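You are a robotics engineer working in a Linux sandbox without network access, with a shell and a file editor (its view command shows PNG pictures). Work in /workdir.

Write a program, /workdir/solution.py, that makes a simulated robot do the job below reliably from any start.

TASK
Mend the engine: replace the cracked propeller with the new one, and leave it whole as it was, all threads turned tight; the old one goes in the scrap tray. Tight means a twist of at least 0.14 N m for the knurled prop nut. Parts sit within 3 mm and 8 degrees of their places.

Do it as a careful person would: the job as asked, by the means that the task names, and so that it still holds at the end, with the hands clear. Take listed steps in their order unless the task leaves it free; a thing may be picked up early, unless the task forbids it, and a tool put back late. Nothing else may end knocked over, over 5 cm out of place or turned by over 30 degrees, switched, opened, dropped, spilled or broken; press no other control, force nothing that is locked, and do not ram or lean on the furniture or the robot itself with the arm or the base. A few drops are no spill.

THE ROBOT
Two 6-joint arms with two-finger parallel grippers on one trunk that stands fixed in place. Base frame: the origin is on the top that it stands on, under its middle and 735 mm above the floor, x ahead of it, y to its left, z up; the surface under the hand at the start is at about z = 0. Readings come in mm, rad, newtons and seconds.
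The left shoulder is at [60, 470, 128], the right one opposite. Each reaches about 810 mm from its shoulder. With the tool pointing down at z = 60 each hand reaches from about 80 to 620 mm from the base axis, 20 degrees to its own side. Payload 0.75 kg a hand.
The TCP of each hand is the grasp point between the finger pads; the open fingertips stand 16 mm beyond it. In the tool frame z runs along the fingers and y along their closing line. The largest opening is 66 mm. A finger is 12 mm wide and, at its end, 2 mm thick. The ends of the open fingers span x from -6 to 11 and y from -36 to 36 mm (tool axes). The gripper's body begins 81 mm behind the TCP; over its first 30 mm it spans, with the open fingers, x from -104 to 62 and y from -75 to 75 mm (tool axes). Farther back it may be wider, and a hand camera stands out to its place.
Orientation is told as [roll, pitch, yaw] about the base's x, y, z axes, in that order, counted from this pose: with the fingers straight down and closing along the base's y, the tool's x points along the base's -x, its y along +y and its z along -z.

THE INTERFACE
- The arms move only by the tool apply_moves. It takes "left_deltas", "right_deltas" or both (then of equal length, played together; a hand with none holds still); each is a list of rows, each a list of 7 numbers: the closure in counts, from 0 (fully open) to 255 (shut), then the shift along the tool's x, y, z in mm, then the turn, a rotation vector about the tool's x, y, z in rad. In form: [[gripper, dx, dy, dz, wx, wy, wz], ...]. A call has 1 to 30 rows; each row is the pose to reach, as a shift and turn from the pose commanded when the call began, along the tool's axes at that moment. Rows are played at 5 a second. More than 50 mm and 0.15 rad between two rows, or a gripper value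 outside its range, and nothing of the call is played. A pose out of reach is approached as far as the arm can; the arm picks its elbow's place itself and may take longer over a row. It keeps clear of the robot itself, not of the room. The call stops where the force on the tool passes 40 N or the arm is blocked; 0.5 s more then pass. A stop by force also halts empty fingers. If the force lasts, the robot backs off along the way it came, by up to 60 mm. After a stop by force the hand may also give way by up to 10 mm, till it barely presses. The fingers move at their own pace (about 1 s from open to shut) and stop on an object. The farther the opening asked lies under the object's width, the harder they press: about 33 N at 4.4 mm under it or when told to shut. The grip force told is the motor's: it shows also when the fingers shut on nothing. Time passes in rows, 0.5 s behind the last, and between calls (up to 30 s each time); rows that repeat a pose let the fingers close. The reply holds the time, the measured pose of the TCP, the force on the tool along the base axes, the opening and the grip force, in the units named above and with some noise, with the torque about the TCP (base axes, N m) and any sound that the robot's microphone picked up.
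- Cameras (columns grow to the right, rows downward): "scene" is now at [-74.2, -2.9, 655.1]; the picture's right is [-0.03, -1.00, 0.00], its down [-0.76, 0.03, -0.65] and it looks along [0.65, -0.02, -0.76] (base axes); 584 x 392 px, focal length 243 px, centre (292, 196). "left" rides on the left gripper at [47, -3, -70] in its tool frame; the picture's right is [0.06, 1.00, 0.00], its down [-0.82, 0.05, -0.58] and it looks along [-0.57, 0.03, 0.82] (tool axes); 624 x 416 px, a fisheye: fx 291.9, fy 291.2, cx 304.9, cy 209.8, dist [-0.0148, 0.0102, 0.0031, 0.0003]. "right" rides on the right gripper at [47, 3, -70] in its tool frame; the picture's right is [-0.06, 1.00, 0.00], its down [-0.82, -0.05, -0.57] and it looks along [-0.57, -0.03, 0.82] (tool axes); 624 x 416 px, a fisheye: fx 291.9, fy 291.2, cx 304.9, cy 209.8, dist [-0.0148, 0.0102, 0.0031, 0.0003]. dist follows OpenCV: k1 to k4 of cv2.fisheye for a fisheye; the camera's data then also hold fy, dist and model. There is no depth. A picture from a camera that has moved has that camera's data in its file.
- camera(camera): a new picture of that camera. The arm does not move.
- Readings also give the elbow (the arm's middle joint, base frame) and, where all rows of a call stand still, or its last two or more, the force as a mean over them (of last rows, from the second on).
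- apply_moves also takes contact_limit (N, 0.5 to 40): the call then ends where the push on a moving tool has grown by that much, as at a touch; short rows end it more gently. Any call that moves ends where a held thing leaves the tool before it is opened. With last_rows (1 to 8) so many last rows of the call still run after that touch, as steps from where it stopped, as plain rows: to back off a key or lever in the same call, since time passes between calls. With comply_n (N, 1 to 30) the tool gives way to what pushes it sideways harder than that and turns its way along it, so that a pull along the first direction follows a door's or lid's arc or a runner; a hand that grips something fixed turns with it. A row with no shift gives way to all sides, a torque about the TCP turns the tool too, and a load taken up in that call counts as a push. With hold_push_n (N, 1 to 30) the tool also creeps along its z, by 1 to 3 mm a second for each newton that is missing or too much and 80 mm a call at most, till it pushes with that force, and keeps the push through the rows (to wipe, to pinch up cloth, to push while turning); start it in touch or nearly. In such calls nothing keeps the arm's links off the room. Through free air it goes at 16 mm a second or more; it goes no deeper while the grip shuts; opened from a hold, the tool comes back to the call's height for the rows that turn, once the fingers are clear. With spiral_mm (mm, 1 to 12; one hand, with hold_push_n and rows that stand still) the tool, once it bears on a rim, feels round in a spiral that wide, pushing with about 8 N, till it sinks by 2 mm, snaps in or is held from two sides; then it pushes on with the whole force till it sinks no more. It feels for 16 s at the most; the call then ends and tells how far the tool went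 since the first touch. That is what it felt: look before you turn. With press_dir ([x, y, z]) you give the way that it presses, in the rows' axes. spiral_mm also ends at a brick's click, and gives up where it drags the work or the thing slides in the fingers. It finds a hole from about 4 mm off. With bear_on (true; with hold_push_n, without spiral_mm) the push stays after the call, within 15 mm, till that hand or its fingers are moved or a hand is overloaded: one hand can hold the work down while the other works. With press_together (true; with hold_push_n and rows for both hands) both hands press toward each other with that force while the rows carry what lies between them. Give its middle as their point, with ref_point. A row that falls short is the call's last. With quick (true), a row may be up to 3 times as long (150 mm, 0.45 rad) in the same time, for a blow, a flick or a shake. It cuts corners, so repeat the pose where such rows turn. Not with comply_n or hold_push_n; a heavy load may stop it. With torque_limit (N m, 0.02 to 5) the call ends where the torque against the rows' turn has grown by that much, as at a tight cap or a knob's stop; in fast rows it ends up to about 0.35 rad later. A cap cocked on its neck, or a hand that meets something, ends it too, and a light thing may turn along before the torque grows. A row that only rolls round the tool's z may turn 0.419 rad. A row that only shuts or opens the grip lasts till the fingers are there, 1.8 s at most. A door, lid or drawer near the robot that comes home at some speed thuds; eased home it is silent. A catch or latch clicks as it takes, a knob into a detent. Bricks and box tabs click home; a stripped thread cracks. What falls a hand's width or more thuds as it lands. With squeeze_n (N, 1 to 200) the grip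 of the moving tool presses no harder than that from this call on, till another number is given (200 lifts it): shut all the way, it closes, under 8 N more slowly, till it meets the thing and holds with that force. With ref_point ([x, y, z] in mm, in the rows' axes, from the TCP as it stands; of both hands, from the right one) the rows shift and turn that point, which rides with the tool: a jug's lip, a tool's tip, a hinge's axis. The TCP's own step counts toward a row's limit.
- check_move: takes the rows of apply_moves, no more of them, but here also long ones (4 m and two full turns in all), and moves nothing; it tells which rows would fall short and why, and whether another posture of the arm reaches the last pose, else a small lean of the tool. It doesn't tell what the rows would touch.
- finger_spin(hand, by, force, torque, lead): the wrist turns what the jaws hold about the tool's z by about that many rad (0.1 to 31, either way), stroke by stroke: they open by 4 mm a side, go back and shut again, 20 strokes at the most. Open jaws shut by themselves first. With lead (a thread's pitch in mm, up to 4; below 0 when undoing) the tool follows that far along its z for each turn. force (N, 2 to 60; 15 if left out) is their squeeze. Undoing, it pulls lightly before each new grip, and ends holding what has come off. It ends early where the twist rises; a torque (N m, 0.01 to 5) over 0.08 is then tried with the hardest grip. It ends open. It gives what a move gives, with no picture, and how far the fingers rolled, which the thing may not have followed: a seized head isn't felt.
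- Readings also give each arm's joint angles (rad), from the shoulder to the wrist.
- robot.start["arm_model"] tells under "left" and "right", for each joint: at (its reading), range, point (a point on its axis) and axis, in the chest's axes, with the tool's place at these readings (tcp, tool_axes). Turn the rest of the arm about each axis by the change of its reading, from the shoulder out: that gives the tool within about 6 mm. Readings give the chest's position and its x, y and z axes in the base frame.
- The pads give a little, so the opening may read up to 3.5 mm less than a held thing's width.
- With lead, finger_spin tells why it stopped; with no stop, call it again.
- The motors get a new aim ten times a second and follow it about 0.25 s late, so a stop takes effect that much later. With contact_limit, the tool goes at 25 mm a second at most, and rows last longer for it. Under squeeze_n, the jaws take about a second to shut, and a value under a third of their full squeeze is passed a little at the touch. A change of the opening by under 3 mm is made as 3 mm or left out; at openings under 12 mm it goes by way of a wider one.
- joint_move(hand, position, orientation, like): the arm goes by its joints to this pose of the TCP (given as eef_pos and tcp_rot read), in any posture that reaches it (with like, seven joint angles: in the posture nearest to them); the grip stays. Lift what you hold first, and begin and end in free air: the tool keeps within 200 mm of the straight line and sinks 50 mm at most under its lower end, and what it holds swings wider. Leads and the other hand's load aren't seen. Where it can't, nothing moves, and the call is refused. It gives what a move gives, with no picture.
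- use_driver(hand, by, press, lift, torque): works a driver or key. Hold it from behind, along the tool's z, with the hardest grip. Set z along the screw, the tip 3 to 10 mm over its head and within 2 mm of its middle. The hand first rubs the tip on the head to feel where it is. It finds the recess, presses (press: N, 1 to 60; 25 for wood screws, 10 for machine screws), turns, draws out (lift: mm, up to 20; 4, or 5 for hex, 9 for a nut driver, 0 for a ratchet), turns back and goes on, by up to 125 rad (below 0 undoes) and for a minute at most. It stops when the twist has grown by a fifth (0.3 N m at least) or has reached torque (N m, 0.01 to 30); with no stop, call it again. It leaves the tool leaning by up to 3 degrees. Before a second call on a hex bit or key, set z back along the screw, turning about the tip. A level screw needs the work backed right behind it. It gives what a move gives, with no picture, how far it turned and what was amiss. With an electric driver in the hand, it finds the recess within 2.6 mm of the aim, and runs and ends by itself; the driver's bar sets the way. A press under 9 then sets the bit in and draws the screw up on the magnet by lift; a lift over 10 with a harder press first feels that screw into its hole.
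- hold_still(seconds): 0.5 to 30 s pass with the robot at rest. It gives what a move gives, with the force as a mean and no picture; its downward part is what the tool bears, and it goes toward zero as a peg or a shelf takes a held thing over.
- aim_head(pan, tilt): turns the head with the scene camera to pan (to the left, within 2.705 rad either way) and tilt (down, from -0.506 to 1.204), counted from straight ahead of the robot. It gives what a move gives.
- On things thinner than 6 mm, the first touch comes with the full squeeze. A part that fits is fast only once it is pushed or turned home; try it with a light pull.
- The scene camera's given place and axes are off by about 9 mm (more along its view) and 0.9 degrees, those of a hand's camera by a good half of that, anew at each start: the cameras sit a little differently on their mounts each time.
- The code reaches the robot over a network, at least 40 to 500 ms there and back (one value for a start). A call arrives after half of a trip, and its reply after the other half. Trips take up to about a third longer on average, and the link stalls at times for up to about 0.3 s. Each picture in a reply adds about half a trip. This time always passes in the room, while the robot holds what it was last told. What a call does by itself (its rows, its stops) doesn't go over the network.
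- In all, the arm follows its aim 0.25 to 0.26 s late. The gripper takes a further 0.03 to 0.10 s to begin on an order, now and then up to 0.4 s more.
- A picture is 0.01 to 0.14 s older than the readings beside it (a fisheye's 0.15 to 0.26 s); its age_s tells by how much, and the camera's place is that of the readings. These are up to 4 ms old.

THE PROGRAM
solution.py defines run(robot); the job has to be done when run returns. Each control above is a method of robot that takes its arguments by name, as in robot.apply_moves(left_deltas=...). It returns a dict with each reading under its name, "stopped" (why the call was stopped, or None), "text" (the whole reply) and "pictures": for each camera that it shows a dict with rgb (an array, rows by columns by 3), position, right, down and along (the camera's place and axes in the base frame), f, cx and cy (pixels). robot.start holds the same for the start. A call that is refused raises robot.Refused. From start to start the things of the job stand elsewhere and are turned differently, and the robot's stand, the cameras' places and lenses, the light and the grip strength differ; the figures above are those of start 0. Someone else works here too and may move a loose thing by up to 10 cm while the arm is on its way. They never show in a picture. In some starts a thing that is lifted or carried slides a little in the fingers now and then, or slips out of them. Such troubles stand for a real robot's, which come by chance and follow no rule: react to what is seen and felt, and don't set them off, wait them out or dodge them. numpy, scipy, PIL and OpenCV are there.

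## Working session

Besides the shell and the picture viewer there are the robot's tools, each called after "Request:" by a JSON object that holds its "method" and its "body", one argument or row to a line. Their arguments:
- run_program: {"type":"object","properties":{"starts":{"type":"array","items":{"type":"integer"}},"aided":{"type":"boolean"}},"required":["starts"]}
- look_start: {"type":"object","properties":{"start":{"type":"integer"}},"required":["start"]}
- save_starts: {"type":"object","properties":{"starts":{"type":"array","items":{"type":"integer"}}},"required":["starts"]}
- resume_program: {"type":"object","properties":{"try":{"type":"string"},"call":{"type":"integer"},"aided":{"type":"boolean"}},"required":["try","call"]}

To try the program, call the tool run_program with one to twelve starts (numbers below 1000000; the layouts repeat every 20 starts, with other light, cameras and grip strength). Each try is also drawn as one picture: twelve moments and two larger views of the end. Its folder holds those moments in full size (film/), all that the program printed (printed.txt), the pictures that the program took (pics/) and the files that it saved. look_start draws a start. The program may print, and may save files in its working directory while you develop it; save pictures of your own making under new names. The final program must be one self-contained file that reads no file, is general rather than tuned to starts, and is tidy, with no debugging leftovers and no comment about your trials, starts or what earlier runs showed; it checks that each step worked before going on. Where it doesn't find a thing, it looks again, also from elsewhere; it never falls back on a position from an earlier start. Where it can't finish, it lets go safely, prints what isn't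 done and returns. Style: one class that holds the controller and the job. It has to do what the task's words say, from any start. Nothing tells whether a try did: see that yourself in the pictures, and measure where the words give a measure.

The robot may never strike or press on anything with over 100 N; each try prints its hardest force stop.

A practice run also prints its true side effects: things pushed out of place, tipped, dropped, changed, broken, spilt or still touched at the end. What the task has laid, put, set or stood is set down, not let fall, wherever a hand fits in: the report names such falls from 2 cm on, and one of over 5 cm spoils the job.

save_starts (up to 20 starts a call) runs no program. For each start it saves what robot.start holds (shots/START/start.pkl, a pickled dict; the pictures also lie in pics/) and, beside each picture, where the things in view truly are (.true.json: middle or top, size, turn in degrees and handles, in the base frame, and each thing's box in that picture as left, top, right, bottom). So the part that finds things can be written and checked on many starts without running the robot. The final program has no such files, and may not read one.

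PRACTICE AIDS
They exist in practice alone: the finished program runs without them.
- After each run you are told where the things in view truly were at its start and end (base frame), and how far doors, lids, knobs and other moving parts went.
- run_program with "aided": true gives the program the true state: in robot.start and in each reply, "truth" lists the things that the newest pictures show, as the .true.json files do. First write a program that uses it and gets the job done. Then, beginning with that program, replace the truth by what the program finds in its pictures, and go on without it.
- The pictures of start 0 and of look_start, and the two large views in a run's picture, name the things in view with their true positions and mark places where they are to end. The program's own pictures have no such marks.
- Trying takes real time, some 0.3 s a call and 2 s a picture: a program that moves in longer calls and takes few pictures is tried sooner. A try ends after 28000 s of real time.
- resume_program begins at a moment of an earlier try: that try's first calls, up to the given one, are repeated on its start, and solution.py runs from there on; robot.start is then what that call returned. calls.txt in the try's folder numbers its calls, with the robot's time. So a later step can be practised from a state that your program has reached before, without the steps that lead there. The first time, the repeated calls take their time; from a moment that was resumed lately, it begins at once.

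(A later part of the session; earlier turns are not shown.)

```bash
cd /workdir && sed -n 420,900p core.py
```

```text
def lathe(*profile):
    """Points on a round solid from (radius, height) pairs."""
    a = np.linspace(0, 2 * np.pi, 60, endpoint=False)
    return np.vstack([np.c_[r * np.cos(a), r * np.sin(a), np.full_like(a, z)] for r, z in profile])


def slab(half_x, half_y, bottom, top):
    return np.array([(x, y, z) for x in (-half_x, half_x) for y in (-half_y, half_y) for z in (bottom, top)], float)


def propeller_solids():
    return [lathe((12.5, -0.3), (12.5, 11.9)),
            *(np.array([(side * edge * half, side * r, 6.4 - edge * dip) for r, half, dip in BLADE for edge in (1, -1)])
              for side in (1, -1))]


def cone_solids():
    """The dome of the spinner cone, and the two skirts between its slots for the blades."""
    dome = [(28 * (1 - s ** 1.75) ** 0.68, 25.3 + 42.8 * s) for s in np.sin(np.linspace(0, np.pi / 2, 14))]
    skirt = np.array([(28 * np.cos(a), 28 * np.sin(a), z) for a in np.radians(range(-60, 61, 6)) for z in (0, 17.7)])
    return [lathe((28, 17.7), *dome), skirt, skirt * [-1, 1, 1]]


def make_part(name, solids, tint, waist, oblong=False, floor=MAT_Z, ring=False, **more):
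    return Record(name=name, solids=solids, tint=tint, waist=waist, oblong=oblong, floor=floor, ring=ring,
                  pose=None, mounted=False, lost=False, misses=0, **more)


def tints(view):
    """Masks of the parts' colours by hue and saturation."""
    if not hasattr(view, "tints"):
        view.soft = cv2.GaussianBlur(view.rgb.astype(np.float32), (0, 0), 0.75)
        hue, saturation, value = np.moveaxis(cv2.cvtColor(view.soft + 1, cv2.COLOR_RGB2HSV), 2, 0)

        def band(low, high, least):
            return ((hue - low) % 360 < high - low) & (saturation > least) & (value > 14)

        teal = band(140, 215, 0.17)
        view.tints = {"teal": teal, "red": band(-25, 14, 0.3), "orange": band(17, 58, 0.38),
                      "brass": band(30, 135, 0.36), "grey": ~teal & (saturation < 0.3)}
    return view.tints


def in_sight(view, pixels, margin=2):
    """Which pixels lie in the picture, clear of the fingers and of what they hold."""
    rays = camera_rays(view, np.clip(pixels, 0, view.rgb.shape[1::-1]))
    seen = ((pixels > margin) & (pixels < np.array(view.rgb.shape[1::-1]) - 1 - margin)).all(-1) & (rays[..., 2] > 0.5)
    for planes in view.fingers:
        seen &= (rays @ planes.T).max(-1) > 0.012
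    return seen if view.hidden is None else seen & (sample(view.hidden, pixels) == 0)


def silhouette(view, cloud):
    """Evenly spaced points on the outline of a convex cloud, with the outline's direction at each."""
    rays = cloud - view.pose[0]
    ahead = unit(rays.mean(0))
    flat = (rays / (rays @ ahead)[:, None]) @ np.linalg.svd(ahead[None])[2][1:].T
    corners = cloud[cv2.convexHull(np.float32(1000 * flat), returnPoints=False).ravel()]
    sides = np.roll(corners, -1, 0) - corners
    pixels = project(view, corners)
    run = np.r_[0, np.linalg.norm(np.roll(pixels, -1, 0) - pixels, axis=1).cumsum()]
    at = np.interp(np.arange(0, run[-1] - 1e-3, max(3, run[-1] / 120)), run, np.arange(len(run)))
    side = at.astype(int)
    return corners[side] + sides[side] * (at - side)[:, None], unit(sides[side])


def hidden_by(view, shape, pose):
    """Mask of the pixels that a shape covers, with a margin."""
    view, mask = placed(view, compose(inverse(pose), view.pose)), np.zeros(view.rgb.shape[:2], np.uint8)
    for cloud in shape.solids:
        cv2.fillPoly(mask, [np.int32(project(view, silhouette(view, cloud)[0]).round())], 1)
    return np.float32(morph(mask, cv2.MORPH_DILATE, 9))


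def outline_marks(view, shape, reach):
    """Rays to a shape's outline near where it is expected, each with a point and direction of its edge.

    Also gives how many of the outline's points are in sight, and how many it has in all.
    """
    masks, found, count, total = tints(view), [], 0, 0
    offsets = np.arange(-reach - 4, reach + 4.01, 0.5)
    outlines = [silhouette(view, cloud) for cloud in shape.solids]
    polygons = [np.float32(project(view, points)) for points, _ in outlines]
    for cloud, (points, along), polygon in zip(shape.solids, outlines, polygons):
        pixels = project(view, points)
        outer = np.ones(len(pixels), bool)
        for other in polygons:
            if other is not polygon:
                outer &= [cv2.pointPolygonTest(other, tuple(pixel), True) < 0.3 for pixel in pixels]
        shown = outer & in_sight(view, pixels, 6)
        count, total = count + shown.sum(), total + outer.sum()
        if not shown.any():
            continue
        points, along, pixels = points[shown], along[shown], pixels[shown]
        tangent = unit(project(view, points + 0.1 * along) - pixels)
        normal = tangent[:, ::-1] * [1, -1]
        outward = project(view, points + 0.01 * (points - cloud.mean(0))) - pixels
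        normal *= np.sign((outward * normal).sum(1, keepdims=True))
        grid = (pixels[:, None, None] + offsets[:, None, None] * normal[:, None, None]
                + np.arange(-1, 2)[:, None] * tangent[:, None, None])
        slopes = np.gradient(sample(view.soft, grid).mean(2), axis=1)
        if shape.tint == "bright":
            slopes, gates = np.clip(-slopes.mean(2), 0, None), 1
        else:
            slopes = np.linalg.norm(slopes, axis=2)
            inside = sample(np.float32(masks[shape.tint]), grid).mean(2)
            gates = np.array([np.correlate(row, [1] * 6 + [0] * 5 + [-1] * 6) > 4.2 for row in inside])
        for k, score in enumerate(gates * slopes[:, 8:-8] / (1 + (offsets[8:-8] / reach) ** 2)):
            if score.max() > (2 if shape.tint == "bright" else 1):
                pixel = pixels[k] + normal[k] * step_place(slopes[k], offsets, 8 + score.argmax())
                found.append(np.r_[camera_rays(view, pixel), points[k], along[k]])
    return np.array(found).reshape(-1, 9), count, total


def shape_fit(view, shape, guess, slack, reaches=(12, 7, 4, 3), due=0.3):
    """Fit a shape's pose to its outline; gives the pose and the share of the outline in sight that agrees.

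    Where less than the share due of the outline is in sight, what is missing counts as not agreeing.
    """
    def camera(x):
        return compose(inverse(nudged(guess, x)), view.pose)

    def errors(x):
        place, axes = camera(x)
        return view.focal[0] * ((marks[:, :3] @ axes.T) * unit(np.cross(marks[:, 3:6] - place, marks[:, 6:]))).sum(1)

    x = np.zeros(6)
    tints(view)
    for reach in reaches:
        marks, count, total = outline_marks(placed(view, camera(x)), shape, reach)
        if len(marks) < 10:
            return guess, 0.0
        x, _, left_over = robust_fit(errors, x, np.diag(np.square(slack) + 1e-10), reach / 6, 3)
    return nudged(guess, x), (np.abs(left_over) < 1.2).sum() / max(count, due * total, 30)


def slots_turned(view, pose, most, unseen=0):
    """The cone's pose in a close view, turned until its skirts' ends match: by most degrees, by unseen if none show."""
    view = placed(view, compose(inverse(pose), view.pose))
    angles = np.radians(np.arange(360))
    normals = np.c_[np.cos(angles), np.sin(angles), 0 * angles]
    pixels = project(view, normals[:, None] * np.linspace(26, 27.3, 4)[:, None])
    red, green, _ = np.moveaxis(sample(view.rgb.astype(np.float32), pixels).mean(1), 1, 0)
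    redness = (red - green) / (red + green + 20)
    facing = (unit((view.pose[0] - 27 * normals)[:, :2]) * normals[:, :2]).sum(1) > 0.2
    rise = sum(np.roll(redness, -k) - np.roll(redness, k) for k in (1, 2, 3)) * facing * in_sight(view, pixels[:, 0])
    turns = np.arange(-most, most + 1)
    scores = sum(rise[(turns + half - 60) % 360] - rise[(turns + half + 60) % 360] for half in (0, 180))
    return pose[0], pose[1] @ turn(UP * np.radians(turns[scores.argmax()] if scores.max() > 0.3 else unseen))


def covers_mat(view, shape, pose):
    """Whether bare mat shows where the shape would be."""
    view = placed(view, compose(inverse(pose), view.pose))
    middle = shape.solids[0].mean(0)
    pixels = project(view, middle + 0.85 * (silhouette(view, shape.solids[0])[0] - middle))
    return (sample(np.float32(tints(view)["teal"]), pixels) * in_sight(view, pixels)).mean() > 0.06


def likely_places(view, part, z, cell=2.0):
    """Poses at which a part that stands at the height z best matches the patches of its colour."""
    xs, ys = np.arange(-260, 261, cell), np.arange(-440, 441, cell)
    x, y = np.meshgrid(xs, ys)
    pixels = project(view, np.stack([x, y, np.full_like(x, z + part.waist)], -1))
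    evidence = np.float32((2 * sample(np.float32(tints(view)[part.tint]), pixels) - 1) * in_sight(view, pixels))
    half = int(max(np.linalg.norm(cloud[:, :2], axis=1).max() for cloud in part.solids) / cell) + 8
    yaws = np.arange(-np.pi / 2, np.pi / 2, np.pi / 45) if part.oblong else [yaw_of(part.pose) if part.pose else 0.0]
    scores = []
    for yaw in yaws:
        footprint = np.zeros((2 * half + 1,) * 2, np.uint8)
        for cloud in part.solids:
            corners = (cloud @ turn(UP * yaw).T)[:, :2] / cell + half
            cv2.fillConvexPoly(footprint, cv2.convexHull(np.int32(corners.round())), 1)
        inner = footprint & ~morph(footprint, cv2.MORPH_ERODE, 15)
        around = morph(footprint, cv2.MORPH_DILATE, 11) & ~morph(footprint, cv2.MORPH_DILATE, 3)
        template = np.float32(inner / inner.sum() - around / around.sum())
        scores.append(cv2.filter2D(evidence, -1, template, borderType=cv2.BORDER_CONSTANT))
    best, which = np.max(scores, 0), np.argmax(scores, 0)
    best[(np.abs(x) > MAT_HALF[0] - 8) | (np.abs(y) > MAT_HALF[1] - 8)] = 0
    for _ in range(5):
        k = np.unravel_index(best.argmax(), best.shape)
        if best[k] > 0.6:
            yield np.array([x[k], y[k], z]), turn(UP * yaws[which[k]])
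        best[np.hypot(x - x[k], y - y[k]) < max(25, 0.45 * half * cell)] = 0


class EngineJob:
    """Controller for both arms, and the repair itself."""

    def __init__(self, robot):
        self.robot = robot
        self.now = robot.start
        self.snapped = False
        self.board = (np.zeros(3), np.eye(3))
        self.gains = {name: white_balance(picture["rgb"]) for name, picture in robot.start["pictures"].items()}
        chest = np.array(robot.start["chest position"])
        self.hands = {}
        for name, side, outlook in (("left", 1, (60, 200)), ("right", -1, (-10, -275))):
            hand = self.hands[name] = Record(name=name, side=side, grip=0, holding=None, hold=None, drag=5.0,
                                             finger_views=[], outlook=outlook, overview=None)
            hand.arm = arm_geometry(robot.start["arm_model"][name], chest)
            hand.command = self.reading(hand)
            hand.nominal = hand.mount = compose(inverse(hand.command), self.first_picture(name).pose)
            hand.error = np.zeros(25)
            hand.error_cov = np.diag(np.r_[[0.02] * 6, [0.01] * 4, [5.0] * 3, [0.02] * 3,
                                           12, 12, 0.02, [0.5] * 3, [0.002] * 3] ** 2)
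            hand.last_seen = hand.command
        self.left, self.right = self.hands.values()
        self.stand = make_part("engine", [slab(54.4, 74.4, 8, 11)], "grey", 11, True)
        self.tray = make_part("scrap tray", [slab(42, 132, 0, 23)], "grey", 20, True)
        self.backplate = make_part("backplate", [lathe((27.9, -1.5), (27.9, 0.1))], "bright", 0, seat=106.0)
        self.cone = make_part("spinner cone", cone_solids(), "red", 25, seat=106.0,
                              width=56.0, height=68.0, wide=66.0, grasp=(2.0, 10.5), spot=(-80, 280))
        self.nut = make_part("prop nut", [lathe((11.45, 0.7), (11.45, 12.4))], "brass", 10, ring=True, seat=134.0,
                             width=23.0, height=13.0, wide=35.0, grasp=(0.0, 8.0), spot=(0, 230))
        self.washer = make_part("washer", [lathe((14.25, 0), (14.25, 5))], "red", 5, ring=True, seat=121.0,
                                width=29.0, height=5.0, wide=41.0, grasp=(3.0, 3.5), spot=(0, 290))
        self.old, self.new = (make_part(age + " propeller", propeller_solids(), "orange", 7, True, PEG_Z, seat=109.0,
                                        width=25.0, height=12.0, wide=39.0, grasp=(3.0, 7.0), spot=(-10, 220))
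                              for age in ("cracked", "new"))
        self.parts = [self.cone, self.nut, self.washer, self.old, self.new]
        for part in self.parts:
            part.mounted = part is not self.new

    # ------------------------------------------------------------ where the hands truly are

    def reading(self, hand):
        axes = Rotation.from_euler("xyz", self.now[hand.name + "_tcp_rot"]).as_matrix() @ DOWN
        return np.array(self.now[hand.name + "_eef_pos"], float), axes

    def joints(self, hand):
        return np.array(self.now[hand.name + "_joint angles"])[JOINTS]

    def opening(self, hand):
        return self.now[hand.name + "_opening"]

    def error_terms(self, hand, pose):
        """How joint offsets, sag, wrist offsets, the board's place and a local rest shift the tool."""
        _, jac, points = forward(hand.arm, joints_for(hand.arm, pose, self.joints(hand)))
        sag = [jac[:, joint] * np.cross(jac[3:, joint], load - points[joint])[2] / 300
               for joint, load in ((1, points[2]), (1, points[4]), (2, points[4]), (4, pose[0]))]
        wrist = np.kron(np.eye(2), turn(UP * np.arctan2(*(points[4] - points[0])[1::-1])))
        board = np.eye(6)[:, [0, 1, 5]]
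        board[:3, 2] = np.cross(UP, pose[0] - self.board[0])
        terms = np.hstack([jac, np.array(sag).T, wrist, board, np.eye(6)])
        return np.kron(np.eye(2), self.board[1].T) @ terms

    def true_pose(self, hand, pose=None):
        """The tool's pose in the board frame for a pose as read (the present one by default)."""
        pose = self.reading(hand) if pose is None else pose
        return nudged(compose(inverse(self.board), pose), self.error_terms(hand, pose) @ hand.error)

    def as_read(self, hand, target):
        pose = compose(self.board, target)
        for _ in range(2):
            pose = compose(self.board, nudged(target, -self.error_terms(hand, pose) @ hand.error))
        return pose

    def find_board(self, view):
        """Place the board frame from a scene picture; false if the mat does not show."""
        teal = morph(morph(colours(view).teal, cv2.MORPH_OPEN, 3), cv2.MORPH_CLOSE, 9)
        count, labels, stats, _ = cv2.connectedComponentsWithStats(teal.astype(np.uint8))
        if count < 2 or stats[1:, cv2.CC_STAT_AREA].max() < 1500:
            return False
        pixels = np.argwhere(labels == 1 + stats[1:, cv2.CC_STAT_AREA].argmax())[:, ::-1]
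        corners = cv2.boxPoints(cv2.minAreaRect(on_level(view, pixels, MAT_Z)[:, :2].astype(np.float32)))
        short, long = sorted((corners[1] - corners[0], corners[2] - corners[1]), key=np.linalg.norm)
        if np.abs(np.linalg.norm([short, long], axis=1) / (2 * MAT_HALF) - 1).max() > 0.12:
            return False
        self.board = np.r_[corners.mean(0), 0.0], turn(UP * np.arctan(-long[0] / long[1]))
        return True

    def calibrate_mount(self, hand, view):
        hand.finger_views.append((view, self.opening(hand)))
        hand.mount, support = mount_fit(hand.finger_views, hand.nominal)
        return support > 0.5

    def locate(self, hand, view):
        """Give the view its true pose and learn the arm's errors from it; view.sure tells if that held."""
        reading, first = self.reading(hand), not hand.error.any()
        change = twist_between(hand.last_seen, reading)
        way = np.linalg.norm(change[:3]) + 60 * np.linalg.norm(change[3:])
        hand.error_cov[-6:, -6:] += np.diag(np.r_[[0.3] * 3, [0.0012] * 3] ** 2) * (1 + way / 40)
        hand.last_seen = reading
        terms = self.error_terms(hand, reading)
        expected = self.true_pose(hand)
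        cov = terms @ hand.error_cov @ terms.T

        def pose_of(x):
            return compose(nudged(expected, x), hand.mount)

        x, fitted, support = mat_fit(view, pose_of, cov, np.zeros(6), first)
        if support < 40 or np.trace(cov[3:, 3:]) > 0.02 ** 2:
            wide = cov + np.diag(np.r_[[4.0] * 3, [0.02] * 3] ** 2)
            other = mat_fit(view, pose_of, cov, outline_fit(view, pose_of, wide), first)
            if other[2] > support:
                x, fitted, support = other
        view.support, view.surprise = support, x
        view.sure = support >= (50 if first else 12)
        if view.sure:
            gain = hand.error_cov @ terms.T @ np.linalg.inv(cov)
            hand.error += gain @ x
            hand.error_cov -= gain @ (cov - fitted) @ gain.T
        view.tool = self.true_pose(hand)
        view.pose = compose(view.tool, hand.mount)
        view.fingers = finger_planes(hand.mount, self.opening(hand))
        if hand.holding:
            view.hidden = hidden_by(view, hand.holding, compose(view.tool, hand.hold))
        return view

    def first_picture(self, camera):
        return view_of(self.robot.start["pictures"][camera], self.gains[camera])

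    def picture(self, camera):
        return view_of(self.robot.camera(camera=camera)["pictures"][camera], self.gains[camera])

    def look(self, hand):
        return self.locate(hand, self.picture(hand.name))

    # ------------------------------------------------------------ where the things are

    def on_shaft(self, z):
        return np.r_[self.stand.pose[0][:2], z], turn(UP * yaw_of(self.stand.pose))

    def see_engine(self, view):
        """Place the engine by its base plate, and its shaft by the cone or the backplate."""
        crown = self.cone if self.cone.mounted else self.backplate

        def settle_on(guess, least_crown, least_plate):
            pose, support = shape_fit(view, crown, (np.r_[guess[0][:2], crown.seat], guess[1]),
                                      [2, 2, 0, 0, 0, 0], (7, 4, 3, 2.5))
            centred = np.r_[pose[0][:2], MAT_Z], guess[1]
            plate, agreed = shape_fit(view, self.stand, centred, [0.7, 0.7, 0, 0, 0, 0.06])
            if support < least_crown or agreed < least_plate or covers_mat(view, self.stand, plate):
                return False
            self.stand.pose = centred[0], (plate if agreed > 0.3 else guess)[1]
            return True

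        if self.stand.pose and settle_on(self.stand.pose, 0.33, 0.12):
            return True
        return any(settle_on(shape_fit(view, self.stand, guess, [8, 8, 0, 0, 0, 0.08])[0], 0.48, 0.35)
                   for guess in likely_places(view, self.stand, MAT_Z))

    def see_mounted(self, part, view):
        """Measure the engine, and a part on its shaft."""
        if not self.see_engine(view):
            return False
        guess = self.on_shaft(part.pose[0][2] if part.pose else part.seat)
        fits = [shape_fit(view, part, nudged(guess, np.r_[0, 0, 0, 0, 0, yaw]), [0.6, 0.6, 4, 0, 0, 0.1 * part.oblong])
                for yaw in ((0, 0.15, -0.15) if part.oblong else (0,))]
        pose, support = max(fits, key=lambda fit: fit[1])
        if support < 0.35 or np.linalg.norm(pose[0][:2] - self.stand.pose[0][:2]) > 2.5:
            return False
        part.pose = pose
        return True

    def see_loose(self, part, view):
        """Measure a thing on the mat, near its last place or anywhere else."""
        twin = self.old if part is self.new else self.new if part is self.old else None

        def fit(guess, due=0.75):
            slack = [8, 8, 4 * (part.floor > MAT_Z), 0, 0, 0.08 * part.oblong]
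            pose, support = shape_fit(view, part, guess, slack, due=due)
            wrong = covers_mat(view, part, pose) if part is self.tray else twin and lies_within(pose, twin.pose, 20, 90)
            return pose, 0 if wrong else support

        pose, support = fit(part.pose, 0.3) if part.pose else (None, 0)
        if support < 0.5:
            pose, support = max(map(fit, likely_places(view, part, part.floor)), key=lambda f: f[1], default=(None, 0))
            if support < 0.65:
                return False
        part.pose = pose
        return True

    def see(self, part, view):
        """Measure a thing in a view; one that has slipped may be on the shaft or on the mat."""
        if not view.sure:
            return False
        if part is self.stand:
            return self.see_engine(view)
        for part.mounted in (True, False) if part.lost else (part.mounted,):
            if self.see_mounted(part, view) if part.mounted else self.see_loose(part, view):
                part.lost = False
                return True
        return False

    def see_held(self, hand, view):
        """Measure how the held part sits between the fingers; false if that cannot be made out."""
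        part, near = hand.holding, Record(**{**vars(view), "pose": hand.mount, "fingers": (), "hidden": None})
        slack = [6, 1, 6, 0.015, 0.06, 0.03 * part.oblong]
        best = (hand.hold, 0.0)
        for tilt, (x, z) in product((0, 0.3, -0.3), ((0, 0), (5, 4), (-5, 4), (5, -5), (-5, -5), (0, 10))):
            guess = nudged(hand.hold, np.r_[x, -hand.hold[0][1] * 0.5, z, 0, tilt, 0])
            best = max(best, shape_fit(near, part, guess, slack, (24, 14, 8, 4, 3)), key=lambda fit: fit[1])
            if best[1] > (0.35 if tilt else 0.5):
                break
        if best[1] < 0.3:
            return False
        hand.hold = best[0]
        if part is self.cone:
            refined = shape_fit(near, part, slots_turned(near, hand.hold, 15), slack, (4, 3))[0]
            hand.hold = slots_turned(near, refined, 4)
        return True

    def lookouts(self, hand, part):
        """Tool poses from which to look for a thing: over its last place first, then over the whole mat."""
        known = self.stand.pose if part.mounted else part.pose
        if known:
            yield np.r_[known[0][:2] + [0, 45 * hand.side], TRANSIT_Z + 20], self.working_axes(hand)
        for x, y, yaw in ((-30, 130, np.pi / 2), (60, 200, np.pi / 2), (-70, 260, np.pi / 2),
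                          (-40, 100, 0), (-40, 250, 0)):
            yield np.array([x, y * hand.side, TRANSIT_Z + 45]), upright(yaw)

    def find(self, hand, part):
        """Look for a thing from where the hand is, then from elsewhere."""
        if self.see(part, self.look(hand)):
            return
        for place, axes in self.lookouts(hand, part):
            self.travel(hand, place, axes)
            if self.see(part, self.look(hand)):
                return
        raise Failed("the %s is not to be seen" % part.name)

    def take_overview(self, hand):
        """Look at the hand's half of the mat as a whole."""
        self.travel(hand, np.r_[hand.outlook, TRANSIT_Z + 25], self.working_axes(hand))
        hand.overview = self.look(hand)

    def free_spot(self, hand, part):
        """The barest place on the mat where the hand can put a part down and fetch it."""
        view = hand.overview
        spots = np.array([(x, y * hand.side, MAT_Z) for x in range(-110, 111, 10)
                          for y in range(70, 231 if part.oblong else 311, 10)])
        needed = np.vstack([*part.solids, *(lathe((r, 0)) for r in range(4, int(part.width / 2) + 22, 6))]) * [1, 1, 0]
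        pixels = project(view, spots[:, None] + needed)
        covered = 1 - (sample(np.float32(tints(view)["teal"]), pixels) * in_sight(view, pixels)).mean(1)
        cost = 2e4 * np.maximum(covered - 0.003, 0) + np.hypot(*(spots[:, :2] - part.spot * np.r_[1, hand.side]).T)
        for other in self.loose_parts(part):
            gaps = np.abs(spots - other.pose[0])[:, :2] - [0, 100 * (part.oblong + other.oblong)]
            cost += 1e4 * (np.linalg.norm(np.maximum(gaps, 0), axis=1) < (part.width + other.width) / 2 + 34)
        for spot in spots[cost.argsort()]:
            tool = spot + UP * TIP, upright(np.pi / 2)
            if self.crowding(tool, part) == 0 and self.reaches(hand, tool):
                return spot
        raise Failed("there is no free place for the %s" % part.name)

    def loose_parts(self, but):
        return [part for part in self.parts if part is not but and part.pose and not part.mounted]

    def crowding(self, tool, part):
        """How deep the engine and the other parts reach into the room that the gripper needs at a part."""
        engine = np.vstack([lathe((80, 10), (80, 50), (70, 90), (30, 130), (0, 160)),
                            *(np.linspace([0, -114, z], [0, 114, z], 20) for z in (30, 70, 108))])
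        things = [(engine, self.stand.pose), *((np.vstack(other.solids), other.pose) for other in self.loose_parts(part))]
        x, y, z = ((np.vstack([cloud @ pose[1].T + pose[0] for cloud, pose in things]) - tool[0]) @ tool[1]).T
        body = np.min([x + 118, 76 - x, 88 - np.abs(y), -66 - z], 0)
        fingers = np.min([x + 20 - 0.37 * z, 22 - 0.2 * z - x, part.wide / 2 + 16 - 0.45 * z - np.abs(y), 22 - z], 0)
        return max(0, body.max(), fingers.max())

    def joints_at(self, hand, pose):
        """The joint angles for a pose as read, with the wrist's roll inside one turn."""
        q = joints_for(hand.arm, pose, self.joints(hand))
        q[5] = (q[5] + np.pi) % (2 * np.pi) - np.pi
        return q

    def reaches(self, hand, tool):
        pose = self.as_read(hand, tool)
        q = self.joints_at(hand, pose)
        within = ((q > hand.arm.range[:, 0] + 0.1) & (q < hand.arm.range[:, 1] - 0.1)).all()
        return within and np.linalg.norm(forward(hand.arm, q)[0][0] - pose[0]) < 1

    # ------------------------------------------------------------ moving

    def send(self, hand, rows, **options):
        """Play rows of shifts and turns; gives why the call was stopped, or None."""
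        rows = [[hand.grip, *map(float, row)] for row in rows]
        self.now = self.robot.apply_moves(**{hand.name + "_deltas": rows}, **options)
        self.snapped |= "snap" in self.now["text"]
        stopped, last = self.now["stopped"], np.array(rows[-1][1:])
        hand.command = self.reading(hand) if stopped else compose(hand.command, (last[:3], turn(last[3:])))
        if hand.holding and self.opening(hand) < hand.holding.width - 10:
```

```bash
cd /workdir && sed -n 900,1448p core.py
```

```text
        if hand.holding and self.opening(hand) < hand.holding.width - 10:
            part, hand.holding = hand.holding, None
            part.pose, part.lost = None, True
            raise Setback("the %s slipped out of the fingers" % part.name)
        return stopped

    def play(self, hand, goal, step=30.0):
        """Move the command along a straight line to a pose as read."""
        while True:
            shift = hand.command[1].T @ (goal[0] - hand.command[0])
            spin = turn_vector(hand.command[1].T @ goal[1])
            count = int(max(1, np.ceil(np.linalg.norm(shift) / step), np.ceil(np.linalg.norm(spin) / 0.13)))
            shares = np.arange(1, min(count, 29) + 1) / count
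            stopped = self.send(hand, np.r_[shares, shares[-1]][:, None] * np.r_[shift, spin])
            if stopped:
                raise Setback("the %s arm was stopped: %s" % (hand.name, stopped))
            if count <= 29:
                return

    def move(self, hand, place, axes):
        self.play(hand, self.as_read(hand, (np.array(place, float), axes)), 20.0 if hand.holding else 30.0)

    def nudge(self, hand, shift, spin=(0, 0, 0)):
        """Shift and turn the command by a little, along the board's axes."""
        self.play(hand, nudged(hand.command, np.r_[self.board[1] @ shift, self.board[1] @ spin]), 4.0)

    def roll(self, hand, angle, pace=0.4, **options):
        """Roll the hand about its own axis, clockwise as seen from behind."""
        count = int(np.ceil(abs(angle) / pace))
        return self.send(hand, [[0, 0, 0, 0, 0, angle * min(i / count, 1)] for i in range(1, count + 2)], **options)

    def set_grip(self, hand, opening):
        hand.grip = int(round(255 * (1 - opening / WIDEST)))
        self.send(hand, np.zeros((4, 6)))
        return self.opening(hand)

    def working_axes(self, hand, yaw=0.0):
        """Tool axes that close across blades at this yaw; the left hand leans to reach the shaft."""
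        return leaning(yaw, -LEAN * (hand is self.left))

    def travel(self, hand, place, axes):
        """Go to a tool pose by a way above the engine, rolling the wrist the way that it has room for."""
        here, now_axes = self.true_pose(hand)
        if np.linalg.norm(here[:2] - place[:2]) > 25 or np.linalg.norm(turn_vector(axes @ now_axes.T)) > 0.2:
            if here[2] < TRANSIT_Z - 20:
                self.move(hand, np.r_[here[:2], TRANSIT_Z], now_axes)
            above = np.r_[place[:2], max(place[2], TRANSIT_Z)]
            q = self.joints(hand)
            roll = self.joints_at(hand, self.as_read(hand, (above, axes)))[5] - q[5]
            if abs(roll) > 2:
                self.play(hand, forward(hand.arm, q + np.eye(6)[5] * roll / 2)[0])
            self.move(hand, above, axes)
            if place[2] >= TRANSIT_Z:
                return
        self.move(hand, place, axes)

    def point_of(self, hand, point):
        place, axes = self.true_pose(hand)
        return place + axes @ point

    def steer(self, hand, point, goal, axes, rise, gain=0.5):
        """One step of the command: up or down by rise, and toward the goal's vertical and the wanted axes."""
        miss, spin = (goal - self.point_of(hand, point))[:2], turn_vector(axes @ self.true_pose(hand)[1].T)
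        if np.linalg.norm(miss) > 35 or np.linalg.norm(spin) > 0.45:
            raise Setback("the %s hand is off its mark" % hand.name)
        if np.linalg.norm(hand.command[0] - self.reading(hand)[0]) > 60:
            raise Setback("the %s hand does not follow" % hand.name)
        self.nudge(hand, np.r_[gain * miss, rise], 0.5 * spin * (np.linalg.norm(spin) > 0.012))

    def push(self, hand):
        """The upward force on the tool beyond what the joints' friction shows on the way down."""
        return self.now[hand.name + "_force"][2] - hand.drag

    def lower(self, hand, point, goal, axes, touch=None):
        """Lower a point of the tool to the goal in corrected steps; false if it came to rest on something.

        The joints' friction shows as a force too, so a light rest counts only from the height touch down.
        """
        touch = goal[2] + 4 if touch is None else touch
        free, ahead = [], 0.0
        for _ in range(100):
            place = self.point_of(hand, point)
            if place[2] < goal[2] + 1:
                return True
            room = place[2] - touch
            astray = room > 0 and np.linalg.norm((goal - place)[:2]) > min(4, 0.9 + 0.15 * room)
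            stride = 0.5 if astray else np.clip(0.25 * room, 2, 7)
            self.steer(hand, point, goal, axes, -stride)
            sunk = place[2] - self.point_of(hand, point)[2]
            if sunk > max(0.6 * stride, 1) and self.push(hand) < 14:
                free.append(abs(self.now[hand.name + "_force"][2]))
                hand.drag, ahead = max(np.median(free[-5:]), 2.5) if len(free) > 2 else hand.drag, 0.0
                continue
            ahead += stride
            if self.push(hand) > (14 if room - sunk > 1.5 else 3 if ahead > 3 else 7):
                return False
        raise Setback("the %s hand does not get down" % hand.name)

    def lift(self, hand, point, z):
        """Raise a point of the tool straight up to the height z in corrected steps."""
        goal, axes = self.point_of(hand, point), self.true_pose(hand)[1]
        for _ in range(40):
            if self.point_of(hand, point)[2] > z:
                return
            self.steer(hand, point, goal, axes, 5.0)
        raise Setback("the %s hand does not get up" % hand.name)

    def ease_off(self, hand):
        """Take back the part of the command that only presses."""
        for _ in range(25):
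            if self.push(hand) < 1.5:
                return
            self.nudge(hand, UP * np.clip(0.4 * self.push(hand), 2, 5))

    # ------------------------------------------------------------ taking and putting

    def grips(self, hand, part):
        """The ways to grip a part, the best first: the tool's axes, and the part's foot in the tool frame."""
        def grip(axes):
            side, height = part.grasp
            height = height if part.mounted or part.oblong else max(height, 5.5)
            return axes, np.array([side, 0, 11.0]) - axes.T @ (UP * height)

        def cost(way):
            tool = part.pose[0] - way[0] @ way[1], way[0]
            awkward = np.linalg.norm(turn_vector(way[0] @ upright(np.pi / 2).T)) + 25 * (1 + way[0][2, 2])
            return awkward + self.crowding(tool, part) if self.reaches(hand, tool) else np.inf

        if part.mounted:
            return [grip(self.working_axes(hand, yaw_of(part.pose)))]
        turns = np.arange(0, 2 * np.pi, np.pi / 4 if part.ring else np.pi)
        ways = [grip(leaning(yaw_of(part.pose) + yaw, lean)) for yaw, lean in product(turns, (0, LEAN, -LEAN))]
        ranked = sorted((cost(way), k) for k, way in enumerate(ways))
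        return [ways[k] for price, k in ranked if price < min(np.inf, ranked[0][0] + 5)]

    def hover_over(self, hand, part):
        """Bring the open hand over a part, following it if it has been moved; gives the grip."""
        for _ in range(5):
            expected, ways = part.pose, self.grips(hand, part)
            if not ways:
                raise Failed("the %s is out of reach" % part.name)
            axes, foot = ways[part.misses % len(ways)]
            hover = expected[0] - axes @ foot + UP * (part.height + 35)
            self.travel(hand, np.r_[hover[:2], min(hover[2], TRANSIT_Z)], axes)
            self.find(hand, part)
            if not moved(expected, part.pose) and np.linalg.norm((self.point_of(hand, foot) - expected[0])[:2]) < 25:
                return turn(UP * yaw_between(expected, part.pose)) @ axes, foot
        raise Setback("cannot get over the %s" % part.name)

    def check_still_there(self, hand, part):
        """With the fingers round a loose part, see that it lies as expected."""
        expected, view = part.pose, self.look(hand)
        if self.see(part, view) and part is self.cone and not moved(expected, part.pose):
            part.pose = slots_turned(view, part.pose, 90, unseen=90)
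        if moved(expected, part.pose):
            raise Setback("the %s has been moved" % part.name)

    def take(self, hand, part):
        """Find a part, grip it and lift it clear."""
        if part.mounted:
            part.pose = self.on_shaft(part.pose[0][2] if part.pose else part.seat)
        if not part.pose:
            self.set_grip(hand, WIDEST)
            self.find(hand, part)
        self.set_grip(hand, part.wide)
        axes, foot = self.hover_over(hand, part)
        self.lower(hand, foot, part.pose[0], axes)
        if self.point_of(hand, foot)[2] > part.pose[0][2] + 4:
            part.misses += 1
            raise Setback("the fingers do not get round the %s" % part.name)
        self.ease_off(hand)
        if not part.mounted:
            self.check_still_there(hand, part)
        if not -6.5 < self.set_grip(hand, 0) - part.width < 1.5:
            raise Setback("the fingers missed the %s" % part.name)
        if part.ring:
            part.pose = part.pose[0], turn(UP * np.arctan2(axes[1, 1], axes[0, 1]))
        hand.holding, hand.hold = part, compose(inverse(self.true_pose(hand)), part.pose)
        if part.mounted:
            self.draw_off(hand, part)
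        else:
            self.lift(hand, hand.hold[0], part.pose[0][2] + 14)

    def draw_off(self, hand, part):
        """Lift the gripped part off the shaft; if the engine comes along, put it back and let go."""
        start, axes = self.held_pose(hand)[0], self.true_pose(hand)[1]
        part.mounted = False
        self.lift(hand, hand.hold[0], start[2] + 5)
        if self.now[hand.name + "_force"][2] < -hand.drag - 13:
            self.lower(hand, hand.hold[0], start, axes)
            self.release(hand)
            part.mounted = True
            raise Setback("the %s does not come off" % part.name)
        self.lift(hand, hand.hold[0], SHAFT_TOP + 6)

    def carry(self, hand, pose, height):
        """Bring the held part to a height over a pose."""
        place, axes = compose(pose, inverse(hand.hold))
        self.travel(hand, np.r_[place[:2], min(place[2] + height, TRANSIT_Z)], axes)

    def lower_held(self, hand, pose, **options):
        return self.lower(hand, hand.hold[0], pose[0], pose[1] @ hand.hold[1].T, **options)

    def held_pose(self, hand):
        return compose(self.true_pose(hand), hand.hold)

    def level_at(self, hand, place, yaw):
        """The level pose of the held part at a place, with this yaw or its opposite, whichever suits the arm."""
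        def ease(axes):
            tool = axes @ hand.hold[1].T
            return -tool[1, 0] - 3 * hand.side * tool[1, 2]

        return np.array(place, float), max((turn(UP * (yaw + half)) for half in (0, np.pi)), key=ease)

    def release(self, hand, gap=10.0):
        """Open the fingers round the held part and draw them up clear of it."""
        part = hand.holding
        self.ease_off(hand)
        part.pose, hand.holding = self.held_pose(hand), None
        self.set_grip(hand, min(WIDEST, part.width + gap))
        self.lift(hand, UP * TIP, part.pose[0][2] + part.height + 6)

    def set_down(self, hand, pose, doubt=0):
        """Lower the held part until it rests at a pose, or by up to doubt above it."""
        self.lower_held(hand, (pose[0] - UP * 3, pose[1]), touch=pose[0][2] + 4 + doubt)
        if self.held_pose(hand)[0][2] > pose[0][2] + 8 + doubt:
            name = hand.holding.name
            self.draw_back(hand)
            self.take_overview(hand)
            raise Setback("something is in the way of the %s" % name)

    def park(self, hand, part):
        """Put the held part down on the mat."""
        spot = self.free_spot(hand, part)
        self.carry(hand, self.level_at(hand, spot, 0), 40)
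        seen = self.see_held(hand, self.look(hand))
        self.set_down(hand, self.level_at(hand, spot, 0), 0 if seen else 25)
        self.release(hand)
        part.pose = np.r_[part.pose[0][:2], MAT_Z], turn(UP * yaw_of(part.pose))
        self.find(hand, part)

    def start_over(self, hand, trouble):
        """Park the held part, so that the next attempt grips it anew."""
        part = hand.holding
        self.draw_back(hand)
        self.park(hand, part)
        raise Setback("the %s %s" % (part.name, trouble))

    def check_held(self, hand, view):
        if not self.see_held(hand, view):
            self.start_over(hand, "cannot be made out in the fingers")

    def scrap(self, hand, part):
        def in_tray():
            return self.level_at(hand, np.r_[self.tray.pose[0][:2], TRAY_FLOOR], yaw_of(self.tray.pose))

        for _ in range(4):
            expected = self.tray.pose
            self.carry(hand, in_tray(), 110)
            self.check_held(hand, self.look(hand))
            self.find(hand, self.tray)
            if lies_within(self.held_pose(hand), self.tray.pose, 20, 20) and not moved(expected, self.tray.pose):
                break
        else:
            raise Setback("cannot get over the tray")
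        self.set_down(hand, in_tray())
        self.release(hand, 7)
        self.lift(hand, UP * TIP, 70)
        self.find(hand, part)
        if not lies_within(part.pose, self.tray.pose, 35, 60):
            raise Setback("the %s is not in the tray" % part.name)

    def over_shaft(self, hand, z):
        return self.level_at(hand, np.r_[self.stand.pose[0][:2], z], yaw_of(self.stand.pose))

    def approach_shaft(self, hand):
        """Bring the held part high over the shaft and see that the engine is there; gives the view.

        A wide part would hide the engine, so with one the hand looks from a little beyond the shaft.
        """
        beyond = max(0, hand.holding.width - 30)
        for _ in range(3):
            expected = self.stand.pose
            place, axes = compose(self.over_shaft(hand, SHAFT_TOP), inverse(hand.hold))
            place = np.r_[place[:2], TRANSIT_Z]
            self.travel(hand, place - beyond * axes[:, 0], axes)
            view = self.look(hand)
            if not self.see(self.stand, view):
                self.find(hand, self.stand)
            elif not moved(expected, self.stand.pose):
                if beyond:
                    self.move(hand, place, axes)
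                return view
        raise Setback("cannot get over the shaft")

    def aim_at_shaft(self, hand):
        """Look how the held part sits and, if it does not hide it, where the shaft is."""
        view, expected = self.look(hand), self.stand.pose
        self.check_held(hand, view)
        if self.see(self.stand, view) and moved(expected, self.stand.pose):
            raise Setback("the engine has moved")

    def feel_for_shaft(self, hand):
        """Slide the held part, lightly pressed on the shaft's end, round and round until it sinks over it."""
        for radius, count in ((0, 4), (0.9, 6), (1.7, 10)):
            for angle in np.arange(count) * 2 * np.pi / count:
                place, axes = self.over_shaft(hand, SHAFT_TOP)
                self.steer(hand, hand.hold[0], place + turn(UP * angle) @ [radius, 0, 0], axes @ hand.hold[1].T,
                           np.clip(0.3 * (self.push(hand) - 3), -1, 1.5), 0.7)
                if self.held_pose(hand)[0][2] < SHAFT_TOP - 2:
                    return
            self.aim_at_shaft(hand)

    def slip_on(self, hand, part):
        """Put the held part over the shaft and down on its seat."""
        self.check_held(hand, self.approach_shaft(hand))
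        self.lower_held(hand, self.over_shaft(hand, SHAFT_TOP + 9))
        self.aim_at_shaft(hand)
        for _ in range(5):
            self.lower_held(hand, self.over_shaft(hand, part.seat - 3), touch=SHAFT_TOP + 1)
            self.aim_at_shaft(hand)
            z = self.held_pose(hand)[0][2]
            if z < part.seat + 2.5:
                break
            if z > SHAFT_TOP - 2:
                self.feel_for_shaft(hand)
        else:
            self.start_over(hand, "does not go over the shaft")
        self.leave_on_shaft(hand, part)

    def leave_on_shaft(self, hand, part):
        self.release(hand, 11)
        part.mounted, part.pose = True, self.on_shaft(part.seat)
        self.lift(hand, UP * TIP, SHAFT_TOP + 5)
        self.check_seat(hand, part, part.seat)

    def check_seat(self, hand, part, seat):
        self.find(hand, part)
        if abs(part.pose[0][2] - seat) > 2.5 or abs(yaw_between(self.stand.pose, part.pose)) > 0.09:
            raise Setback("the %s does not sit right" % part.name)

    def snap_on(self, hand, part):
        """Put the held cone over the propeller and press it until it snaps onto the backplate."""
        self.approach_shaft(hand)
        self.snapped = False
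        self.lower_held(hand, self.over_shaft(hand, SHAFT_TOP))
        for z in (SHAFT_TOP - 14, part.seat - 3):
            self.check_held(hand, self.look(hand))
            self.lower_held(hand, self.over_shaft(hand, z), touch=part.seat + 18)
        self.check_held(hand, self.look(hand))
        if self.held_pose(hand)[0][2] > part.seat + 6:
            self.start_over(hand, "does not go down over the blades")
        for _ in range(20):
            if self.snapped:
                return self.leave_on_shaft(hand, part)
            place, axes = self.over_shaft(hand, part.seat)
            self.steer(hand, hand.hold[0], place, axes @ hand.hold[1].T, -3.0 if self.push(hand) < 28 else -1.5, 0.3)
        raise Setback("the cone does not snap on")

    def bring(self, hand, part, put):
        """Take a part, unless it is in the hand already, and put it somewhere."""
        if hand.holding is not part:
            self.take(hand, part)
        put(hand, part)

    def draw_back(self, hand):
        """Let go of what is not carried, and go straight up."""
        self.ease_off(hand)
        if hand.grip == 255 and not hand.holding:
            self.set_grip(hand, min(WIDEST, self.opening(hand) + 12))
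        if self.true_pose(hand)[0][2] < TRANSIT_Z - 20:
            self.lift(hand, np.zeros(3), min(self.true_pose(hand)[0][2] + 40, TRANSIT_Z - 20))
            here, axes = self.true_pose(hand)
            self.move(hand, np.r_[here[:2], TRANSIT_Z], axes)

    # ------------------------------------------------------------ the nut

    def twist(self, hand):
        return self.now[hand.name + "_ft_torque"][2]

    def grip_nut(self, hand, yaw):
        """Roll the open hand to this yaw, centre it on the nut and shut it."""
        for _ in range(4):
            axes = self.true_pose(hand)[1]
            now = (np.arctan2(-axes[1, 0], -axes[0, 0]) + np.pi * 0.65) % (2 * np.pi) - np.pi * 0.65
            if abs(now - yaw) > 0.1:
                self.roll(hand, now - yaw)
            if not self.see(self.nut, self.look(hand)):
                self.look_at_nut(hand)
                continue
            if np.linalg.norm((self.true_pose(hand)[0] - self.stand.pose[0])[:2]) > 5:
                self.look_at_nut(hand)
                continue
            goal = self.on_shaft(self.nut.pose[0][2] + 20.5)[0]
            for _ in range(20):
                miss = goal - self.true_pose(hand)[0]
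                if np.hypot(*miss[:2]) < 0.7 and abs(miss[2]) < 2.6:
                    break
                self.steer(hand, np.zeros(3), goal, upright(yaw), np.clip(0.4 * miss[2], -4, 4) * (abs(miss[2]) > 1.5))
            if -3.5 < self.set_grip(hand, 0) - self.nut.width < 1.5:
                return
            self.set_grip(hand, self.nut.wide)
            self.lift(hand, UP * TIP, self.nut.pose[0][2] + 8)
        raise Setback("cannot grip the nut")

    def look_at_nut(self, hand):
        """Bring the open hand over the nut and measure it from there."""
        self.set_grip(hand, self.nut.wide)
        for _ in range(4):
            self.travel(hand, self.on_shaft(TRANSIT_Z - 10)[0], self.working_axes(hand))
            self.find(hand, self.nut)
            if np.linalg.norm((self.true_pose(hand)[0] - self.stand.pose[0])[:2]) < 15:
                self.lower(hand, np.zeros(3), self.on_shaft(self.nut.pose[0][2] + 24)[0], self.working_axes(hand))
                return
        raise Setback("cannot get over the nut")

    def take_nut_off(self):
        """Unscrew the nut until it has stayed at the thread's end for some strokes, and put it aside."""
        hand, nut = self.right, self.nut
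        if nut.mounted:
            nut.pose = nut.pose or self.on_shaft(NUT_HOME)
            self.look_at_nut(hand)
            strokes = at_end = 0
            while at_end < 3 and strokes < 16:
                self.grip_nut(hand, np.pi / 2 - STROKE / 2)
                self.roll(hand, -STROKE)
                self.set_grip(hand, nut.wide)
                strokes, at_end = strokes + 1, at_end + (nut.pose[0][2] > nut.seat - 1)
            self.roll(hand, STROKE / 2)
        self.bring(hand, nut, self.park)

    def tighten(self):
        hand, running = self.right, []
        self.set_grip(hand, self.nut.wide)
        for _ in range(20):
            self.grip_nut(hand, np.pi / 2 + STROKE / 2)
            nearly = self.nut.pose[0][2] < NUT_HOME + 2
            stopped = self.roll(hand, STROKE, 0.15 if nearly else 0.3, torque_limit=0.1)
            if not stopped:
                running.append(self.twist(hand))
            tight = (stopped or nearly) and self.draw_up(hand, np.median(running) if running else 0.05)
            self.set_grip(hand, self.nut.wide)
            if tight:
                self.lift(hand, UP * TIP, SHAFT_TOP + 5)
                self.travel(hand, self.on_shaft(TRANSIT_Z - 10)[0], self.working_axes(hand))
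                self.check_seat(hand, self.nut, NUT_HOME)
                return
        raise Failed("the nut does not get tight")

    def draw_up(self, hand, friction):
        """Turn the gripped nut on in small steps while its twist grows; true once it is tight."""
        twists = []
        while len(twists) < 16:
            self.roll(hand, 0.05)
            twists.append(self.twist(hand) - friction)
            if len(twists) > 1 and np.mean(twists[-2:]) > TIGHT:
                return True
            if len(twists) > 2 and np.mean(twists[-3:]) < 0.04:
                break
        return False

    # ------------------------------------------------------------ the job

    def rest(self, hand):
        """Take a hand to its own end of the board, clear of the other."""
        self.travel(hand, np.array([-50, 280 * hand.side, TRANSIT_Z + 40]), upright(np.pi / 2))

    def survey(self):
        """Find the board, calibrate both hands on it and find the things of the job."""
        found = self.find_board(self.first_picture("scene"))
        for pan, tilt in ((0, 0.85), (0, 1.1), (0.4, 0.9), (-0.4, 0.9), (0, 0.6)):
            if not found:
                self.now = self.robot.aim_head(pan=pan, tilt=tilt)
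                found = self.find_board(self.picture("scene"))
        if not found:
            raise Failed("the board is not to be seen")
        for hand in (self.left, self.right):
            view = self.first_picture(hand.name)
            for place, axes in self.lookouts(hand, self.tray):
                if self.calibrate_mount(hand, view) and self.locate(hand, view).sure:
                    break
                self.travel(hand, place, axes)
                view = self.picture(hand.name)
            else:
                raise Failed("the %s camera cannot be calibrated" % hand.name)
        self.rest(self.left)
        self.take_overview(self.right)
        for thing in (self.stand, self.new):
            self.find(self.right, thing)

    def replace_propeller(self):
        self.rest(self.right)
        if not self.left.holding:
            self.take_overview(self.left)
            self.find(self.left, self.tray)
        self.bring(self.left, self.old, self.scrap)
        self.rest(self.left)

    def steps(self):
        right = self.right
        return [("find the things", self.survey),
                ("take the spinner cone off", lambda: self.bring(right, self.cone, self.park)),
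                ("take the nut off", self.take_nut_off),
                ("take the washer off", lambda: self.bring(right, self.washer, self.park)),
                ("put the cracked propeller in the scrap tray", self.replace_propeller),
                ("put the new propeller on", lambda: self.bring(right, self.new, self.slip_on)),
                ("put the washer on", lambda: self.bring(right, self.washer, self.slip_on)),
                ("put the nut on", lambda: self.bring(right, self.nut, self.slip_on)),
                ("tighten the nut", self.tighten),
                ("put the spinner cone on", lambda: self.bring(right, self.cone, self.snap_on)),
                ("take the hands away", lambda: self.rest(right))]

    def attempt(self, step):
        """Do a step, and again after each setback."""
        for count in range(8):
            try:
                if count:
                    for hand in self.hands.values():
                        self.draw_back(hand)
                return step()
            except Setback as trouble:
                print("Trying again:", trouble)
        raise Failed("too many setbacks")

    def let_go(self):
        """Set down what is still held, and take the hands up."""
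        for hand in self.hands.values():
            try:
                self.draw_back(hand)
                if hand.holding:
                    self.park(hand, hand.holding)
                    self.draw_back(hand)
            except (Failed, Setback, self.robot.Refused) as trouble:
                print("The %s hand is not clear: %s." % (hand.name, trouble))

    def run(self):
        steps = self.steps()
        try:
            while steps:
                self.attempt(steps[0][1])
                steps.pop(0)
            print("The engine is mended.")
        except (Failed, self.robot.Refused) as trouble:
            print("Stopped: %s. Not done: %s." % (trouble, "; ".join(title for title, _ in steps)))
            self.let_go()


def run(robot):
    EngineJob(robot).run()
```

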